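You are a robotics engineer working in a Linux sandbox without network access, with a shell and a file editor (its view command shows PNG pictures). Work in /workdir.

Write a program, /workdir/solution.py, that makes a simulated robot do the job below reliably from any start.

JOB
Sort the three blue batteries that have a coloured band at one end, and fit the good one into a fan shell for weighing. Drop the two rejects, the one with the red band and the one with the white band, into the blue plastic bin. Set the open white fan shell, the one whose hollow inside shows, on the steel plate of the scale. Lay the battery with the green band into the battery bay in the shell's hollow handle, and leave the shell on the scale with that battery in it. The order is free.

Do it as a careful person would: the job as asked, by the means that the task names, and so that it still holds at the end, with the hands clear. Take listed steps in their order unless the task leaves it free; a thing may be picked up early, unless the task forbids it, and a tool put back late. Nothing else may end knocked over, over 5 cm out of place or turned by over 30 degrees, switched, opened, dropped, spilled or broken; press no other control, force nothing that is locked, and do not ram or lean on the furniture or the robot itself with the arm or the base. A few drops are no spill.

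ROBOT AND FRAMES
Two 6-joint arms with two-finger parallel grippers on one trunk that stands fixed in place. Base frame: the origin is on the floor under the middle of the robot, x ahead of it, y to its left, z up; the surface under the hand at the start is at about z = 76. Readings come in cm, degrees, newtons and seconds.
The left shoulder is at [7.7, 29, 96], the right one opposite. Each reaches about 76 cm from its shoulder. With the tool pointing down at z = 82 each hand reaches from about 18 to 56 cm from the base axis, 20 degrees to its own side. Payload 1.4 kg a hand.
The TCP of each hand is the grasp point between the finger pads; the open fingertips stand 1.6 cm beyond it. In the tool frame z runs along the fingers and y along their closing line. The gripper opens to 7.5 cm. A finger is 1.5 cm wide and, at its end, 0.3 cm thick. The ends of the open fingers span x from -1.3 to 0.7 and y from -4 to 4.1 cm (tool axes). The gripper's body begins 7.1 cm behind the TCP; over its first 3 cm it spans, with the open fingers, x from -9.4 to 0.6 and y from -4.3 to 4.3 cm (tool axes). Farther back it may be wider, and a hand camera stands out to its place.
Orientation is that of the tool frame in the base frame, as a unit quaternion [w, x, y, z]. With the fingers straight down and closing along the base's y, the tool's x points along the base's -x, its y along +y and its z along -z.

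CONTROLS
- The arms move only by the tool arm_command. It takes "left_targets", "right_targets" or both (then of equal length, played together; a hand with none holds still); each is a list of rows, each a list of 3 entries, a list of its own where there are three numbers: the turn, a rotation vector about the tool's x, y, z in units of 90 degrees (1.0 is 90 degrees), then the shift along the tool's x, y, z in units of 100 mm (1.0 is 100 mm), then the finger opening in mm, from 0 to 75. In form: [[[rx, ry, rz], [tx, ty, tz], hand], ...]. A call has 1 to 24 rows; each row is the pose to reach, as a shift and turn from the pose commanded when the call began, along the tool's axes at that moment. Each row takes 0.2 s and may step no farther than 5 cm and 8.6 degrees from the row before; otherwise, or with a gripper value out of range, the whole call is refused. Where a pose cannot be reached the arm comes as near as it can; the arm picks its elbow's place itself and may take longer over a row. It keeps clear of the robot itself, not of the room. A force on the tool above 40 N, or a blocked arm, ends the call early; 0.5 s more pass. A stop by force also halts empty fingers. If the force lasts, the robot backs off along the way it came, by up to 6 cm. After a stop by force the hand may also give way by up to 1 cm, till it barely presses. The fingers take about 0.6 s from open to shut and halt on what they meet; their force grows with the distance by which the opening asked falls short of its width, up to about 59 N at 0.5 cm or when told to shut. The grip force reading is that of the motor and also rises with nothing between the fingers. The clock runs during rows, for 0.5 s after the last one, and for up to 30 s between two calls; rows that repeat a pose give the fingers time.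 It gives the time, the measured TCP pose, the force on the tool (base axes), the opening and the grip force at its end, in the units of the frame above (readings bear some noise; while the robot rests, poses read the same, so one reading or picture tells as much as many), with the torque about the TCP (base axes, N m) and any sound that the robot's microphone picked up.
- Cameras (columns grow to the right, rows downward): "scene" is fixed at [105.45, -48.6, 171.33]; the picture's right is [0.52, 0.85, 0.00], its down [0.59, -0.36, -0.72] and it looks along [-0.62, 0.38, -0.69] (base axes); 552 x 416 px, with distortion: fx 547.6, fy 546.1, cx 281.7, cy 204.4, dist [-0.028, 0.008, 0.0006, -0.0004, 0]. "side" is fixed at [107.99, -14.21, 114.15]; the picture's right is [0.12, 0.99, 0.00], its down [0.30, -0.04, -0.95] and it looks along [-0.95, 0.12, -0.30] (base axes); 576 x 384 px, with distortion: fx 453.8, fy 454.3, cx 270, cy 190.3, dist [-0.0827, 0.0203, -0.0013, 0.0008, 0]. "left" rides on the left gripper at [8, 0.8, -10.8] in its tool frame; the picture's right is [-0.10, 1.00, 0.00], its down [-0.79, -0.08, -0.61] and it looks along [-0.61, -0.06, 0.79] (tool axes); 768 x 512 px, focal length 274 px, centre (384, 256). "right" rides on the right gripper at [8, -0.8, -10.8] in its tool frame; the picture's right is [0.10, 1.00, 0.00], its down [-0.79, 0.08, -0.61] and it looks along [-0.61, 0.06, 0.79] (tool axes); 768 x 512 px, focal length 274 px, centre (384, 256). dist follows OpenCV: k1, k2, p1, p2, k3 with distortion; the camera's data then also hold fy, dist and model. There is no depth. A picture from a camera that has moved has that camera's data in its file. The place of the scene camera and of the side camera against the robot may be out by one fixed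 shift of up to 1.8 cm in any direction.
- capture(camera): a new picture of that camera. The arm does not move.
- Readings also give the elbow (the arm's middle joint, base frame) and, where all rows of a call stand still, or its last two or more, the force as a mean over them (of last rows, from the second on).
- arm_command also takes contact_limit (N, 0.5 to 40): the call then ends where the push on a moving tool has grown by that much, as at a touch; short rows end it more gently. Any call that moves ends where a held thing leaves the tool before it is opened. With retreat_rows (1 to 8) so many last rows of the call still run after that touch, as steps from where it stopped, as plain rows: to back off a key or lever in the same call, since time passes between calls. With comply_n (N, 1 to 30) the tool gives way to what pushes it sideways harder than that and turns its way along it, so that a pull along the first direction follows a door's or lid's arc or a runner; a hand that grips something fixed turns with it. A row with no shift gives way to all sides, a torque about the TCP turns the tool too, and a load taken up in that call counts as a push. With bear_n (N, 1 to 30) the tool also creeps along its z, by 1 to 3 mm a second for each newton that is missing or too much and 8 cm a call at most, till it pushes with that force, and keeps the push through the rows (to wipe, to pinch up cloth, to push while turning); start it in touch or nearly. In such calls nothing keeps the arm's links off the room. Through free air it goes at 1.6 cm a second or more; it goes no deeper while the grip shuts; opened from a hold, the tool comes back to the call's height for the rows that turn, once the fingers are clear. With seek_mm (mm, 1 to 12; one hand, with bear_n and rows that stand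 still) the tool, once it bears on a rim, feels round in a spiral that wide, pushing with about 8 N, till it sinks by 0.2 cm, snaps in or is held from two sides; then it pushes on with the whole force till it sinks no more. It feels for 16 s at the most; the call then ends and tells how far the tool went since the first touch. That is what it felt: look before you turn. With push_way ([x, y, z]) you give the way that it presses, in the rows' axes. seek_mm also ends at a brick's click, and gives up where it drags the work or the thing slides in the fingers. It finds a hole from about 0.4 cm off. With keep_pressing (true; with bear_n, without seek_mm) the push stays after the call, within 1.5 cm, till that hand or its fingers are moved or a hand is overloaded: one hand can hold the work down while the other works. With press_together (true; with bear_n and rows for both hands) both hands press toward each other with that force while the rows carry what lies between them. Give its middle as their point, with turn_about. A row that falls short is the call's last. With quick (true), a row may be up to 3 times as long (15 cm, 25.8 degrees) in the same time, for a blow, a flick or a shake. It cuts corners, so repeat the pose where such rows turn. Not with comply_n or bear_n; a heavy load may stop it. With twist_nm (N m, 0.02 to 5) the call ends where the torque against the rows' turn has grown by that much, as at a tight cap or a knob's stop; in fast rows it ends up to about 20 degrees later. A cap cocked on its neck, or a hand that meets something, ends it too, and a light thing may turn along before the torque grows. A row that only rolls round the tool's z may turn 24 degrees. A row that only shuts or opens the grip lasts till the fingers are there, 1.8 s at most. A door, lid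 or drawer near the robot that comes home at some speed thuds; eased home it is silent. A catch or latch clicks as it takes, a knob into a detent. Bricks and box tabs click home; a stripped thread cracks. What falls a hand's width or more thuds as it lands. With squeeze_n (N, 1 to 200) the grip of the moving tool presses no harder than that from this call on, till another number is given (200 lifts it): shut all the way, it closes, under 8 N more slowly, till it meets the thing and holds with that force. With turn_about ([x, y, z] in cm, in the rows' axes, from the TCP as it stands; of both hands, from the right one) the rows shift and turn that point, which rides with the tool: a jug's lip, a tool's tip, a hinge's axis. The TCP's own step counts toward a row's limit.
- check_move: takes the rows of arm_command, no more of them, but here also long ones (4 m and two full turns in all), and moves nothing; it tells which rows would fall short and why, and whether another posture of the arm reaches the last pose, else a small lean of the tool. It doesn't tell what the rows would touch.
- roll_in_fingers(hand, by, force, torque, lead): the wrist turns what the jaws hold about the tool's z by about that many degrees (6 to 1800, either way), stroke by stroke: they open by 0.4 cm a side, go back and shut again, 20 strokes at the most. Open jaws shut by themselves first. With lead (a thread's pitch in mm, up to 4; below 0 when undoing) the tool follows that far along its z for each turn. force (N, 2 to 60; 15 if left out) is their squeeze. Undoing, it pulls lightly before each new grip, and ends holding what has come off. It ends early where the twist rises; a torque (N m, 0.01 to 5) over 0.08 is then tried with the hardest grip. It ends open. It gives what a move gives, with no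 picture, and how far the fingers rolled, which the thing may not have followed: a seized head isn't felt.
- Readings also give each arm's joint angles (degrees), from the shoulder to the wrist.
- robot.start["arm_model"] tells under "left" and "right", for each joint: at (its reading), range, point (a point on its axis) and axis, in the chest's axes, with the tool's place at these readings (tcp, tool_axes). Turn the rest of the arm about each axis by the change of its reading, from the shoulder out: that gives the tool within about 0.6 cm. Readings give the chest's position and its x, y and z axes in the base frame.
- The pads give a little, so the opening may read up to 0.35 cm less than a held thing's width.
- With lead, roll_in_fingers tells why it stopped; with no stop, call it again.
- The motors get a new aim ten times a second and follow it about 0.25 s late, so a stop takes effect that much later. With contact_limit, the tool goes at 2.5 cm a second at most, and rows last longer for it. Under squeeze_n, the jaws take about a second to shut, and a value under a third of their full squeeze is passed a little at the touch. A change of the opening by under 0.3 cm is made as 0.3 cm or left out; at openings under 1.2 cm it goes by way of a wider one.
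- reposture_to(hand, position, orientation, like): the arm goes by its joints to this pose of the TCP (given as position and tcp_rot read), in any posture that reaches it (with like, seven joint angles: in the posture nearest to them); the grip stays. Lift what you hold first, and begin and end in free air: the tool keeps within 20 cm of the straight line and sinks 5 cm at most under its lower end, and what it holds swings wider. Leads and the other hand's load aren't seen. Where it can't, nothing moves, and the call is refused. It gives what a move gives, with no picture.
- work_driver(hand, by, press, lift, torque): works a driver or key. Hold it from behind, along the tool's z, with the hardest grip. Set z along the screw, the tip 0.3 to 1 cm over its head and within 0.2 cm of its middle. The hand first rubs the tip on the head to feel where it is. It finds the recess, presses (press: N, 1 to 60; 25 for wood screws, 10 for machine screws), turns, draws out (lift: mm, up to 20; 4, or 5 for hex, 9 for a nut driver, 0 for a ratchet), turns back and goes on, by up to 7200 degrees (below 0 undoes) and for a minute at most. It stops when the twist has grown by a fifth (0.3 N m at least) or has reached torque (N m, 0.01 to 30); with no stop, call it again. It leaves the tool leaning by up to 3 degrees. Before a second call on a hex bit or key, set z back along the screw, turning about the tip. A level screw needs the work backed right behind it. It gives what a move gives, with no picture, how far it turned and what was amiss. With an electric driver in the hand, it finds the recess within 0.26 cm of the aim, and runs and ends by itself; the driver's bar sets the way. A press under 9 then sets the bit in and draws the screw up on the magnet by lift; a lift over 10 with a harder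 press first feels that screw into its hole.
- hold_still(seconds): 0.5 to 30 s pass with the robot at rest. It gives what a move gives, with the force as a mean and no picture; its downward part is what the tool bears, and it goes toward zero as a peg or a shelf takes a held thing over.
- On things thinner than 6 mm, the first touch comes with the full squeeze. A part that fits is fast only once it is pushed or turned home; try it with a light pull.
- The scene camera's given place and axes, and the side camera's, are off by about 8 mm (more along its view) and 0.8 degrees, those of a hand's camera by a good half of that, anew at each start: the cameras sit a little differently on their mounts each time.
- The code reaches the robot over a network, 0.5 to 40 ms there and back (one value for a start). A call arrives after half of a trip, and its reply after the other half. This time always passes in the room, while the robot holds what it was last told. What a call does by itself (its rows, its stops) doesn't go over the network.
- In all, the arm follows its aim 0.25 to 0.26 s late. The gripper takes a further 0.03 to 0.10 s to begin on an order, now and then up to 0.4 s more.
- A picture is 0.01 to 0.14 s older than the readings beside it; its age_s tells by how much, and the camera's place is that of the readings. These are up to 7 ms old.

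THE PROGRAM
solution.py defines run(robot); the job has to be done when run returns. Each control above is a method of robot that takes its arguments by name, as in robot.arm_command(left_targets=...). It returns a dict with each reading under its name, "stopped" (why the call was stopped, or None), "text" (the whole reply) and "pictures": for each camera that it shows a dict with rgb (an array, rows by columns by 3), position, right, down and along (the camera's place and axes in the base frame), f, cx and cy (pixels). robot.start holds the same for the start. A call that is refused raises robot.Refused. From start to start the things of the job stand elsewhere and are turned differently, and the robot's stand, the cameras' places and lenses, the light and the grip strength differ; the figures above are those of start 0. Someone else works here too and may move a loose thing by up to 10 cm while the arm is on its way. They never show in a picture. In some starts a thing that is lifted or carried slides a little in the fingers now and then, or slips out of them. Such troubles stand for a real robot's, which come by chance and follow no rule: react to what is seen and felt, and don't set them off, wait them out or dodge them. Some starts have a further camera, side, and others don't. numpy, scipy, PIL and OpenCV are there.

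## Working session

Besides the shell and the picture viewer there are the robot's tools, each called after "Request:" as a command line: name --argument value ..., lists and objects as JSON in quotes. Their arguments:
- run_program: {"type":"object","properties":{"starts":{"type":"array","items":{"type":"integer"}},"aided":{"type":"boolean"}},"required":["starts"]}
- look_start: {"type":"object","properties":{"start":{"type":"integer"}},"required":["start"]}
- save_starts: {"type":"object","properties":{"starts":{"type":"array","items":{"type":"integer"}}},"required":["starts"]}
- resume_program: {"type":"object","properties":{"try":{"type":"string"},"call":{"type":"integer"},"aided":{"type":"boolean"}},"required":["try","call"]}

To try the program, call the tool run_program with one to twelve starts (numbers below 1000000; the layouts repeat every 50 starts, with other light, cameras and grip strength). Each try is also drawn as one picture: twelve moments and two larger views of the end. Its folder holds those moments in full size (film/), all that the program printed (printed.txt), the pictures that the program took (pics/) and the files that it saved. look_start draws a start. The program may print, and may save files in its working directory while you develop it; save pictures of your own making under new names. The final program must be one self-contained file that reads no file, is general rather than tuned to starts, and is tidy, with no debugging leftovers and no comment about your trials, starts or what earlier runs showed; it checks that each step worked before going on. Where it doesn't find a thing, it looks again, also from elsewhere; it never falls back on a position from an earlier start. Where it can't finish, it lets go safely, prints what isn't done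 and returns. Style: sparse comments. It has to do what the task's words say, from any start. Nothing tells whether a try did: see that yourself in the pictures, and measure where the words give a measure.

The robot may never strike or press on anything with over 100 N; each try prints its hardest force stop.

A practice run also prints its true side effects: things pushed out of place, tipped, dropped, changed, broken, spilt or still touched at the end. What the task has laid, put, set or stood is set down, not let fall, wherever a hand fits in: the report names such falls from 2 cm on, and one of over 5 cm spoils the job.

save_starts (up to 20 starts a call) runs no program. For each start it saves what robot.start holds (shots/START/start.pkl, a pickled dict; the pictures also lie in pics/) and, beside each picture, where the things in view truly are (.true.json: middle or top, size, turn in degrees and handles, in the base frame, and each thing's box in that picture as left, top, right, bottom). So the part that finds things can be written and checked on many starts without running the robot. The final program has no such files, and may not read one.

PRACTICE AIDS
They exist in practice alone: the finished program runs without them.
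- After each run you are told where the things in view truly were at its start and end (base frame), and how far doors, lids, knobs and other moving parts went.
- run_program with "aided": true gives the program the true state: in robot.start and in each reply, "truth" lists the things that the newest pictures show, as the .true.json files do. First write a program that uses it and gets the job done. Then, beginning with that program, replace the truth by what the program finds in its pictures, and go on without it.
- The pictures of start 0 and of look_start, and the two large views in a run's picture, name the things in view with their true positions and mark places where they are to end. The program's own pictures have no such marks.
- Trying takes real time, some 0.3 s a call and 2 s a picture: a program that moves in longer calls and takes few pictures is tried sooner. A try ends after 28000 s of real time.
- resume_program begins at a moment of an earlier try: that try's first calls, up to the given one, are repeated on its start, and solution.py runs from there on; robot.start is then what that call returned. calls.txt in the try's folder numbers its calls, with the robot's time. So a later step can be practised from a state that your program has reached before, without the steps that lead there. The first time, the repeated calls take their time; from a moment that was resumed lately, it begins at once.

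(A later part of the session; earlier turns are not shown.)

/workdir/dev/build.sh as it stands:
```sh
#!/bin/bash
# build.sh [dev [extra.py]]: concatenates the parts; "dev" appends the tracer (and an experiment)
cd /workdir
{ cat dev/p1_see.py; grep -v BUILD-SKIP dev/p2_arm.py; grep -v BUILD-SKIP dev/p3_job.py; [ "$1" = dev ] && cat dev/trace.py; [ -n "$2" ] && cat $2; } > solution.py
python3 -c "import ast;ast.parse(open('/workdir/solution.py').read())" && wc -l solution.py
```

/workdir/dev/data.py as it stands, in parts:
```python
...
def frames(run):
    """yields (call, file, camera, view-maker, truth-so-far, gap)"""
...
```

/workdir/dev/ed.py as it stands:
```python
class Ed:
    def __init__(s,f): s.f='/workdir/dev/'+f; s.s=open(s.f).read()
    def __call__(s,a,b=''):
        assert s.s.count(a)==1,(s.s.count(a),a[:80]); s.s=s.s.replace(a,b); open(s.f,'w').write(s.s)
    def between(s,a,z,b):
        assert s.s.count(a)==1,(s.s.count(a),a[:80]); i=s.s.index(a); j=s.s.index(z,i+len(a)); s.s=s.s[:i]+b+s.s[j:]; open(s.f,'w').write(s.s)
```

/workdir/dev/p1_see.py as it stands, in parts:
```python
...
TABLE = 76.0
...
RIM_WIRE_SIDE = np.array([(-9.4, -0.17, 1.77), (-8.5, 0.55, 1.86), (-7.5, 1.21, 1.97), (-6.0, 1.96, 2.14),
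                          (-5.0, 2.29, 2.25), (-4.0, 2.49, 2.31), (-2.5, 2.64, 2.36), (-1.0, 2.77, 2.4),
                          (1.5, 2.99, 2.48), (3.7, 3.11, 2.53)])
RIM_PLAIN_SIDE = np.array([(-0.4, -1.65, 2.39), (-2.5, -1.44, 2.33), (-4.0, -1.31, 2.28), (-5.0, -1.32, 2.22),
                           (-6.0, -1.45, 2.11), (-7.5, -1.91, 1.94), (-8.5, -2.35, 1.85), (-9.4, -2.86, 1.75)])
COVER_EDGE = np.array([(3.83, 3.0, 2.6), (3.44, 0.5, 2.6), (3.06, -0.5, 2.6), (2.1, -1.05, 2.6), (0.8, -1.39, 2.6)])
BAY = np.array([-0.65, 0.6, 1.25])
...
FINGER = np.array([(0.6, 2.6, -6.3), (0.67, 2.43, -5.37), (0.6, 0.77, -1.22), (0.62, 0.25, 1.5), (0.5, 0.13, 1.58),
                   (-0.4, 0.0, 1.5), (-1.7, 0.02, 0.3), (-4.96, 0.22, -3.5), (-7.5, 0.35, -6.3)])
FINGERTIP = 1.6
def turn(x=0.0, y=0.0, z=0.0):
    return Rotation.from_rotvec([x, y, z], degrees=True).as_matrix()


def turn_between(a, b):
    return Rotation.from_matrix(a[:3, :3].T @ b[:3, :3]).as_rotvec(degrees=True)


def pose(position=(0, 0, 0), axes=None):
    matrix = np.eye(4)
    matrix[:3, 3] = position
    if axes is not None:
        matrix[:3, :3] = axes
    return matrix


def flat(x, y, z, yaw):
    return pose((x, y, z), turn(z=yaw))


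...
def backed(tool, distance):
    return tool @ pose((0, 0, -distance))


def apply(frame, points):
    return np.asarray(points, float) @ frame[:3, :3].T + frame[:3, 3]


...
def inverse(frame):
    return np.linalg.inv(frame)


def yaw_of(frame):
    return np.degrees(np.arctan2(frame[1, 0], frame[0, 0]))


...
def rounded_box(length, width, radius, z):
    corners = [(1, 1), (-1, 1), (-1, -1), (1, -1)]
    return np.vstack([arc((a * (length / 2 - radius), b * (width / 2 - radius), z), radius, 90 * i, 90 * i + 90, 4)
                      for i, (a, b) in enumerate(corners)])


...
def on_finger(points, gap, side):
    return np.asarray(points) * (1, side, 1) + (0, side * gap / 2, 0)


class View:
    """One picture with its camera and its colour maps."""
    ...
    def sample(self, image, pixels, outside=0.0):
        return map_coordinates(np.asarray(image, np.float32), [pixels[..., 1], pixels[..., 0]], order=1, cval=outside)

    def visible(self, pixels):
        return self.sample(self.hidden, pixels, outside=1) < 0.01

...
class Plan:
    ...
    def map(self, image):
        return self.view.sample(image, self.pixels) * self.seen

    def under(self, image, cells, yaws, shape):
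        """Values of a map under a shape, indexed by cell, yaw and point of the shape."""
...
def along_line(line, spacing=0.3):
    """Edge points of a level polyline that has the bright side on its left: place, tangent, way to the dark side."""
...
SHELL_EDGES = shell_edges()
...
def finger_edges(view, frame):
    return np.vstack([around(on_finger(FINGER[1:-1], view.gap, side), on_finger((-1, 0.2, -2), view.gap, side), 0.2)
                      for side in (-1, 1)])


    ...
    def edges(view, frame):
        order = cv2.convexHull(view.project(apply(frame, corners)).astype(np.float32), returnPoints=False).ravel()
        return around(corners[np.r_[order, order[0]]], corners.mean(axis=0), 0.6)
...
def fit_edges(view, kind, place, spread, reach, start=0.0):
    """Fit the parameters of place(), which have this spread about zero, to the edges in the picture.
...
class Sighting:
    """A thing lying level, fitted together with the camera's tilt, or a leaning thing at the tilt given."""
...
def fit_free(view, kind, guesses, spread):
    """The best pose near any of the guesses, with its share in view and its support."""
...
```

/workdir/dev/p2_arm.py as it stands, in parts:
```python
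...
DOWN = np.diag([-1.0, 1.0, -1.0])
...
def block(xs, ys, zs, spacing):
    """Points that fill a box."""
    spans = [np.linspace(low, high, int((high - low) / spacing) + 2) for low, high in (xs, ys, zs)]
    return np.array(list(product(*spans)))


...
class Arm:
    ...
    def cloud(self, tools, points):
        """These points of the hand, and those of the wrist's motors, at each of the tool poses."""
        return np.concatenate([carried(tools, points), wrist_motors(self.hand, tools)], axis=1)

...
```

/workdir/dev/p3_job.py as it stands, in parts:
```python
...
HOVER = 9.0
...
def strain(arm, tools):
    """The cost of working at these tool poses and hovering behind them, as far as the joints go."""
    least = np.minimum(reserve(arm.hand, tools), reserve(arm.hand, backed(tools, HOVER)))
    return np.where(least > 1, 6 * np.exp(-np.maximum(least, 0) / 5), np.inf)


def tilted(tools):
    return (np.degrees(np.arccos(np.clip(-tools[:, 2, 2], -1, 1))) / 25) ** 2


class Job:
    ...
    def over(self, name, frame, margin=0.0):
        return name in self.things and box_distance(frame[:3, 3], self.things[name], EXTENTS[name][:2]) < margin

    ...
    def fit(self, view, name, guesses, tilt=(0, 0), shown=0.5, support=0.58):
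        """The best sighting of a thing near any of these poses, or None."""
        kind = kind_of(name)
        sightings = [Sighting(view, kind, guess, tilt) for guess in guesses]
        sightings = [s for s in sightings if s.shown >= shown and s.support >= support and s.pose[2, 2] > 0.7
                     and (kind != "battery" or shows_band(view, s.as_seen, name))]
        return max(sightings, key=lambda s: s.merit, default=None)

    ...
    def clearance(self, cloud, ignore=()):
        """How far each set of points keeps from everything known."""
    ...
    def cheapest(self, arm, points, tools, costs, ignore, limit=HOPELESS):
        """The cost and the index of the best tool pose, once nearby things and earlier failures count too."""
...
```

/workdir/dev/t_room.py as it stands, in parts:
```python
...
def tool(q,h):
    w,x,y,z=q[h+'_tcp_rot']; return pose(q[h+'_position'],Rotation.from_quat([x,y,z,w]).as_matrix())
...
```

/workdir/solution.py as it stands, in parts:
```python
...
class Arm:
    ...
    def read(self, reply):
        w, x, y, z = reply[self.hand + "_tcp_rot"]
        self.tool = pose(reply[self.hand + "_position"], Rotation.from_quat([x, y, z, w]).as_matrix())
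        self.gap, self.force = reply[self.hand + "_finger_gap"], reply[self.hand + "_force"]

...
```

```bash
cd /workdir/dev; cp p1_see.py p1_v5.bak; cp p2_arm.py p2_v5.bak; cp p3_job.py p3_v5.bak; cat > /tmp/e4.py <<'EOF'
from ed import Ed
e=Ed('p1_see.py')
e('rounded_box(15.9, 12.4, 1, 5.9), rounded_box(14, 10.4, 0.6, 0)])','rounded_box(15.9, 12.4, 1, 5.9),\n                         rounded_box(14, 10.4, 0.6, 0)])')
e('''        x, self.shown, self.support = fit_edges(view, kind, place, spread, 2.5 if kind in ("scale", "bin") else 0.9, start)
''','''        reach = 2.5 if kind in ("scale", "bin") else 0.9
        x, self.shown, self.support = fit_edges(view, kind, place, spread, reach, start)
''')
e('''    return (seen.sum() >= 4 and view.sample(view.masks["grey" if colour == "white" else colour], band[seen]).mean() > 0.3
            and view.sample(view.masks["blue"] | view.masks["green"] & (view.greenness > 0.2), beyond).mean() < 0.5)
''','''    paint = view.masks["grey" if colour == "white" else colour]
    goes_on = view.sample(view.masks["blue"] | view.masks["green"] & (view.greenness > 0.2), beyond).mean() >= 0.5
    return seen.sum() >= 4 and view.sample(paint, band[seen]).mean() > 0.3 and not goes_on
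''')
e('''    lead = (view.sample(view.greyness, pixels) > 0.7) & (view.sample(view.brightness, pixels) < 0.3) & view.visible(pixels)
''','''    lead = (view.sample(view.greyness, pixels) > 0.7) & (view.sample(view.brightness, pixels) < 0.3)
    lead &= view.visible(pixels)
''')
e('''        band = plan.map(view.masks["grey"] & (view.brightness > 0.2) if in_bin and colour == "white" else view.masks[colour])
''','''        shaded = in_bin and colour == "white"
        band = plan.map(view.masks["grey"] & (view.brightness > 0.2) if shaded else view.masks[colour])
''')
e('''    rim, _, inward = np.vstack([along_line(line) for line in (RIM_WIRE_SIDE, COVER_EDGE, RIM_PLAIN_SIDE)]).transpose(1, 0, 2)
''','''    edges = np.vstack([along_line(line) for line in (RIM_WIRE_SIDE, COVER_EDGE, RIM_PLAIN_SIDE)])
    rim, _, inward = edges.transpose(1, 0, 2)
''')
e('''        contrast = np.clip(np.max([beside(offset) for offset in (-0.3, -0.1, 0.1)], axis=0) - beside(0.6), -0.1, 0.2).mean(axis=1)
        guesses += [frames[i] for i in {gaussian_filter1d(merit, 1, mode="wrap").argmax() for merit in (score, contrast)}]
''','''        on_rim = np.max([beside(offset) for offset in (-0.3, -0.1, 0.1)], axis=0)
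        contrast = np.clip(on_rim - beside(0.6), -0.1, 0.2).mean(axis=1)
        best = {gaussian_filter1d(merit, 1, mode="wrap").argmax() for merit in (score, contrast)}
        guesses += [frames[i] for i in best]
''')
e('''    score = plan.under(colour, cells, yaws, inside).mean(axis=2) + 0.6 * plan.under(mat, cells, yaws, margin).mean(axis=2)
''','''    mean = lambda image, shape: plan.under(image, cells, yaws, shape).mean(axis=2)
    score = mean(colour, inside) + 0.6 * mean(mat, margin)
''')
e('''def finger_edges(view, frame):''','''def finger_edges(view, _):''')
e('"shell": ("brightness", 0.025, lambda view, frame: SHELL_EDGES)','"shell": ("brightness", 0.025, lambda *_: SHELL_EDGES)')
e=Ed('p2_arm.py')
e('''    return np.vstack([on_finger(block((-0.45, 0.6), (0, 0.25), (FINGERTIP, FINGERTIP), 2), gap, side) for side in (-1, 1)])
''','''    tip = block((-0.45, 0.6), (0, 0.25), (FINGERTIP, FINGERTIP), 2)
    return np.vstack([on_finger(tip, gap, side) for side in (-1, 1)])
''')
e('''    sections = [block((np.interp(z, (-7.1, 1.6), (-8.4, -0.45)), 0.6), (0, np.interp(z, FINGER[:5, 2], FINGER[:5, 1])), (z, z), 1.5)
                for z in np.linspace(FINGERTIP, -6, 7)]
''','''    far_edge = lambda z: np.interp(z, (-7.1, 1.6), (-8.4, -0.45))
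    thickness = lambda z: np.interp(z, FINGER[:5, 2], FINGER[:5, 1])
    sections = [block((far_edge(z), 0.6), (0, thickness(z)), (z, z), 1.5) for z in np.linspace(FINGERTIP, -6, 7)]
''')
e('''            path += [pose(a[:3, 3] + k * shift, a[:3, :3] @ turn(*k * rotation)) for k in np.arange(1, count + 1) / count]
''','''            shares = np.arange(1, count + 1) / count
            path += [pose(a[:3, 3] + share * shift, a[:3, :3] @ turn(*share * rotation)) for share in shares]
''')
e('''            rows = [[list(turn_between(self.command, frame) / 90), list(apply(inverse(self.command), frame[:3, 3]) / 10),
                     10.0 * self.opening] for frame in part]
''','''            rows = [[list(turn_between(self.command, frame) / 90),
                     list(apply(inverse(self.command), frame[:3, 3]) / 10), 10.0 * self.opening] for frame in part]
''')
e=Ed('p3_job.py')
e('''        # Lying in the white shell, any battery may seem to have a white band.
        return [guess for guess in found if not (name == "white" and "shell" in self.done and self.over("shell", guess, 4))]
''','''        if name == "white" and "shell" in self.done:
            # Lying in the white shell, any battery may seem to have a white band.
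            found = [guess for guess in found if not self.over("shell", guess, 4)]
        return found
''')
e('''            seen = max(filter(None, (seen, self.fit(view, name, guesses, **limits))), key=lambda s: s.merit, default=None)
''','''            afresh = self.fit(view, name, guesses, **limits)
            seen = max(filter(None, (seen, afresh)), key=lambda s: s.merit, default=None)
''')
e('''            nearby = [self.things[name] @ flat(x, y, 0, yaw) for x, y, yaw in product((-2, 0, 2), (-2.4, -1.2, 0, 1.2, 2.4), (-12, 0, 12))]
''','''            nearby = [self.things[name] @ flat(x, y, 0, yaw)
                      for x, y, yaw in product((-2, 0, 2), (-2.4, -1.2, 0, 1.2, 2.4), (-12, 0, 12))]
''')
e('''            room = np.minimum(*(self.clearance(arm.cloud(backed(tools[batch], back), points), ignore) for back in (0, 5)))
''','''            clouds = [arm.cloud(backed(tools[batch], back), points) for back in (0, 5)]
            room = np.minimum(*(self.clearance(cloud, ignore) for cloud in clouds))
''')
e('''        return self.cheapest(arm, points, tools, goals.costs + strain(arm, tools) + tilted(tools), (name, *goals.on), limit)
''','''        costs = goals.costs + strain(arm, tools) + tilted(tools)
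        return self.cheapest(arm, points, tools, costs, (name, *goals.on), limit)
''')
e('''        watch = lambda: Sighting(View(self.robot.capture(camera="scene")["pictures"]["scene"]), "scale", self.things["scale"])
''','''        watch = lambda: Sighting(self.fixed_view("scene"), "scale", self.things["scale"])
''')
e('''    def fixed_views(self, pictures=None):
        cameras = [name for name in ("scene", "side") if name in self.robot.start["pictures"]]
        return [View((pictures or self.robot.capture(camera=name)["pictures"])[name]) for name in cameras]
''','''    def fixed_view(self, camera, pictures=None):
        return View((pictures or self.robot.capture(camera=camera)["pictures"])[camera])

    def fixed_views(self, pictures=None):
        cameras = [camera for camera in ("scene", "side") if camera in self.robot.start["pictures"]]
        return [self.fixed_view(camera, pictures) for camera in cameras]
''')
e('''        x, y = arm.tool[:2, 3]
        uprights = np.array([flat(x - back, y, TABLE + 19, yaw_of(arm.tool) + 180) @ pose(axes=DOWN) for back in (0, 3, 6)])
''','''        (x, y), axes = arm.tool[:2, 3], turn(z=yaw_of(arm.tool) + 180) @ DOWN
        uprights = np.array([pose((x - back, y, TABLE + 19), axes) for back in (0, 3, 6)])
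''')
e.between('''        tools = np.array([backed(self.things["shell"] @ pose(BAY''','''        ease =''','''        ways = [pose(BAY, turn(x=side) @ turn(y=lean) @ turn(z=flip) @ DOWN)
                for side, lean, flip in product(range(-24, 25, 8), (-15, 0, 15), (0, 180))]
        tools = backed(self.things["shell"] @ np.array(ways), HOVER)
''')
e('''        frame, shown, support = fit_free(view, "battery", guesses, (1, 0.5''','''        frame, _, support = fit_free(view, "battery", guesses, (1, 0.5''')
EOF
PYTHONPATH=. python3 /tmp/e4.py; cd ..; awk 'length>120{print FILENAME":"FNR": "$0}' dev/p1_see.py dev/p2_arm.py dev/p3_job.py; dev/build.sh; sed -n '/def recover/,$p' solution.py
```

```text
1346 solution.py
    def recover(self, on_the_spot):
        """Empty the hands and lift them clear."""
        reply = self.robot.hold_still(seconds=1)
        for arm in self.arms:
            arm.read(reply)
            if arm.load and arm.gap < arm.grip.gaps[0] / 2:
                del self.things[arm.load]
                arm.load = None
            if arm.load and on_the_spot:
                arm.lower_until_borne(pose((0, 0, TABLE + FINGERTIP)), 0.8)
                self.let_go(arm, arm.grip.opening)
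            if arm.load:
                held = arm.tool @ arm.hold
                if self.over("bin", held, 2):
                    arm.move(backed(arm.tool, max(TABLE + 14 - arm.tool[2, 3], 0)))
                self.put_aside(arm, (*held[:2, 3], yaw_of(held)))
            if arm.opening < arm.gap + 0.5 < WIDE:
                arm.open_to(min(arm.gap + 1, WIDE))
            if arm.tool[2, 3] < TABLE + HOVER:
                arm.move(backed(arm.tool, TABLE + HOVER + 2 - arm.tool[2, 3]))
            if arm.opening < WIDE:
                arm.open_to(WIDE)

    # The steps

    def discard(self, colour):
        self.search("scale", "bin", colour)
        if colour in self.done:
            return
        goals = bin_goals()
        arm = self.fetch(colour, "bin", goals)
        seen, goal = self.bring(arm, "bin", goals, 8.5)
        target = flat(*seen.pose[:2, 3], TABLE, yaw_of(seen.pose)) @ goal @ inverse(arm.hold)
        arm.move(raised(target, 7.5))
        arm.lower_until_borne(target, 1.2)
        if arm.tool[2, 3] > target[2, 3] + 2:
            raise Setback(f"the {label(colour)} does not go down into the bin")
        self.let_go(arm, 3.2, 12)
        del self.things[colour]
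        (x, y), axes = arm.tool[:2, 3], turn(z=yaw_of(arm.tool) + 180) @ DOWN
        uprights = np.array([pose((x - back, y, TABLE + 19), axes) for back in (0, 3, 6)])
        free = (reserve(arm.hand, uprights) > -10) & (self.clearance(arm.cloud(uprights, hand_points(WIDE))) > 0.6)
        if free.any():
            arm.follow([uprights[free.argmax()]])
        if not self.binned(arm.look(), colour) and not self.survey(self.overview(), [colour]):
            raise Setback(f"the {label(colour)} did not stay in the bin")

    def weigh(self, shell):
        self.search("scale", shell)
        # A lead that stays caught under the scale still reaches if the tail points its way.
        tethered = "green" in self.things and self.lead_under_scale(self.things["green"])
        goals = Goals([(flat(PAN_MIDDLE, 0, SCALE_SIZE[2], head + yaw), abs(yaw - 7) / 30 + 3 * (tethered and head > 0))
                       for head, yaw in product((90, -90), range(-20, 31, 10))], on=("scale",))
        arm = self.fetch(shell, "scale", goals)
        seen, goal = self.bring(arm, "scale", goals, 2.0)
        arm.set_down(arm.aim(seen.pose @ goal @ inverse(arm.hold)))
        self.let_go(arm, arm.grip.opening)
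        self.sight(arm, shell, shown=0.4, support=0.45)
        if self.off_centre() > 3.5:
            raise Setback("the fan shell is off the middle of the plate")

    def lay_in(self, colour):
        self.search("scale", "shell", colour)
        if self.over("shell", self.things[colour], 4) and self.seated(self.over_bay(), colour):
            return
        if self.off_centre() > 6:
            self.done.discard("shell")
            raise Setback("the fan shell has left the middle of the plate")
        goals = Goals([(SEAT, 0)], on=("scale", "shell"))
        arm = self.fetch(colour, "shell", goals)
        self.draw_out(arm)
        seen, _ = self.bring(arm, "shell", goals, 3.2)
        for height in (1.2, 0.2, 0, 0, 0, None):
            # The battery may roll about its axis, so the pads are set level across the bay.
            across = arm.hold[:3, :3].T @ (0, 1, 0)
            arm.hold = arm.hold @ pose(axes=turn(x=np.degrees(np.arctan(across[2] / across[1]))))
            inside = SEAT @ inverse(arm.hold)
            inside = raised(inside, max(RAIL_TOP + 0.15 - apply(inside, fingertips(arm.gap))[:, 2].min(), 0.35))
            error = apply(inverse(seen.pose), arm.tool[:3, 3]) - inside[:3, 3]
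            if height is None or (np.abs(error) < (0.3, 0.17, 0.15)).all():
                break
            arm.move(arm.aim(seen.pose @ raised(inside, height)), tries=2, tolerance=0.08)
            view = arm.look()
            self.check_hold(arm, view)
            seen = self.sight(arm, "shell", view, shown=0.25, support=0.45)
        if (np.abs(error) > (0.8, 0.5, 0.8)).any():
            raise Setback(f"the {label(colour)} does not go down into the bay")
        self.let_go(arm, 2.4, 6)
        if not self.seated(arm, colour):
            raise Setback(f"the {label(colour)} does not lie in the bay")

    def over_bay(self):
        """Bring the better arm to where its camera looks into the bay."""
        ways = [pose(BAY, turn(x=side) @ turn(y=lean) @ turn(z=flip) @ DOWN)
                for side, lean, flip in product(range(-24, 25, 8), (-15, 0, 15), (0, 180))]
        tools = backed(self.things["shell"] @ np.array(ways), HOVER)
        ease = lambda arm: self.cheapest(arm, hand_points(WIDE), tools, strain(arm, tools) + tilted(tools), ())
        arm = min(self.arms, key=ease)
        self.make_way(arm)
        self.travel(arm, tools[ease(arm)[1]], WIDE)
        return arm

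    def seated(self, arm, colour):
        """Whether the battery lies in the bay; its place is noted if it shows thereabouts."""
        view = arm.look()
        shell = self.sight(arm, "shell", view, shown=0.4, support=0.45)
        seat = shell.as_seen @ SEAT
        guesses = [seat @ pose((x, 0, z), turn(y=pitch)) for x, z, pitch in product((0, -1, 1), (0, 1), (0, -12))]
        frame, _, support = fit_free(view, "battery", guesses, (1, 0.5, 0.5, 0.01, 6, 8))
        offset = inverse(seat) @ frame
        if support < 0.5:
            return False
        self.things[colour] = flat(*(shell.pose @ SEAT @ offset)[:3, 3], yaw_of(frame))
        return (np.abs(offset[:3, 3]) < (1.1, 0.6, 0.7)).all() and offset[0, 0] > np.cos(np.radians(10))

    def inspect(self):
        """With the hands clear, note where things are and reopen any step whose thing has left its place."""
        views, rejects = self.overview(), self.done.intersection(REJECTS)
        unseen = self.survey(views, ["scale", "bin", *(name for name in STEPS if name not in rejects)])
        for colour in rejects:
            if not any(self.binned(view, colour) for view in views) and not self.survey(views, [colour]):
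                self.done.discard(colour)
        if "scale" not in unseen and "shell" not in unseen and self.off_centre() > 6:
            self.done -= {"shell", "green"}
        if "green" not in unseen and not self.over("shell", self.things["green"], 4):
            self.done.discard("green")

    def attempt(self, action, *arguments):
        try:
            action(*arguments)
            return True
        except Exception as setback:
            print("setback:", setback)
            self.failed += self.begun
            return False
        finally:
            self.begun = []

    def work(self):
        pictures = self.robot.start["pictures"]
        views = self.fixed_views(pictures) + [arm.look(pictures[arm.hand]) for arm in self.arms]
        self.survey(views, ["scale", "bin", *STEPS])
        self.note_post(views)
        actions = {"red": self.discard, "white": self.discard, "shell": self.weigh, "green": self.lay_in}
        tries = dict.fromkeys(STEPS, 0)
        while True:
            ready = [name for name in STEPS
                     if name not in self.done and tries[name] < 7 and (name != "green" or "shell" in self.done)]
            if not ready:
                finished = set(self.done)
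                self.attempt(self.inspect)
                if self.done == finished:
                    return
                continue
            name = min(ready, key=lambda name: (self.waits(name), tries[name] // 3))
            tries[name] += 1
            if self.attempt(actions[name], name):
                self.done.add(name)
            elif not any(self.attempt(self.recover, on_the_spot) for on_the_spot in (False, False, True, True)):
                return
            elif tries[name] % 3 == 0:
                self.attempt(self.inspect)


def run(robot):
    job = Job(robot)
    job.work()
    for name, place in STEPS.items():
        if name not in job.done:
            print(f"not done: the {label(name)} is not {place}")
```

```bash
cd /workdir; ls; wc -l solution.py; python3 -c "import ast;ast.parse(open('solution.py').read())"; ls runs | tail -15
```

```text
dev
pics
runs
shots
solution.py
start0
1346 solution.py
027_start117
027_start121
027_start122
027_start123
027_start126
028_start112
028_start115
028_start156
028_start161
028_start165
028_start171
028_start176
028_start180
028_start182
028_start188
```

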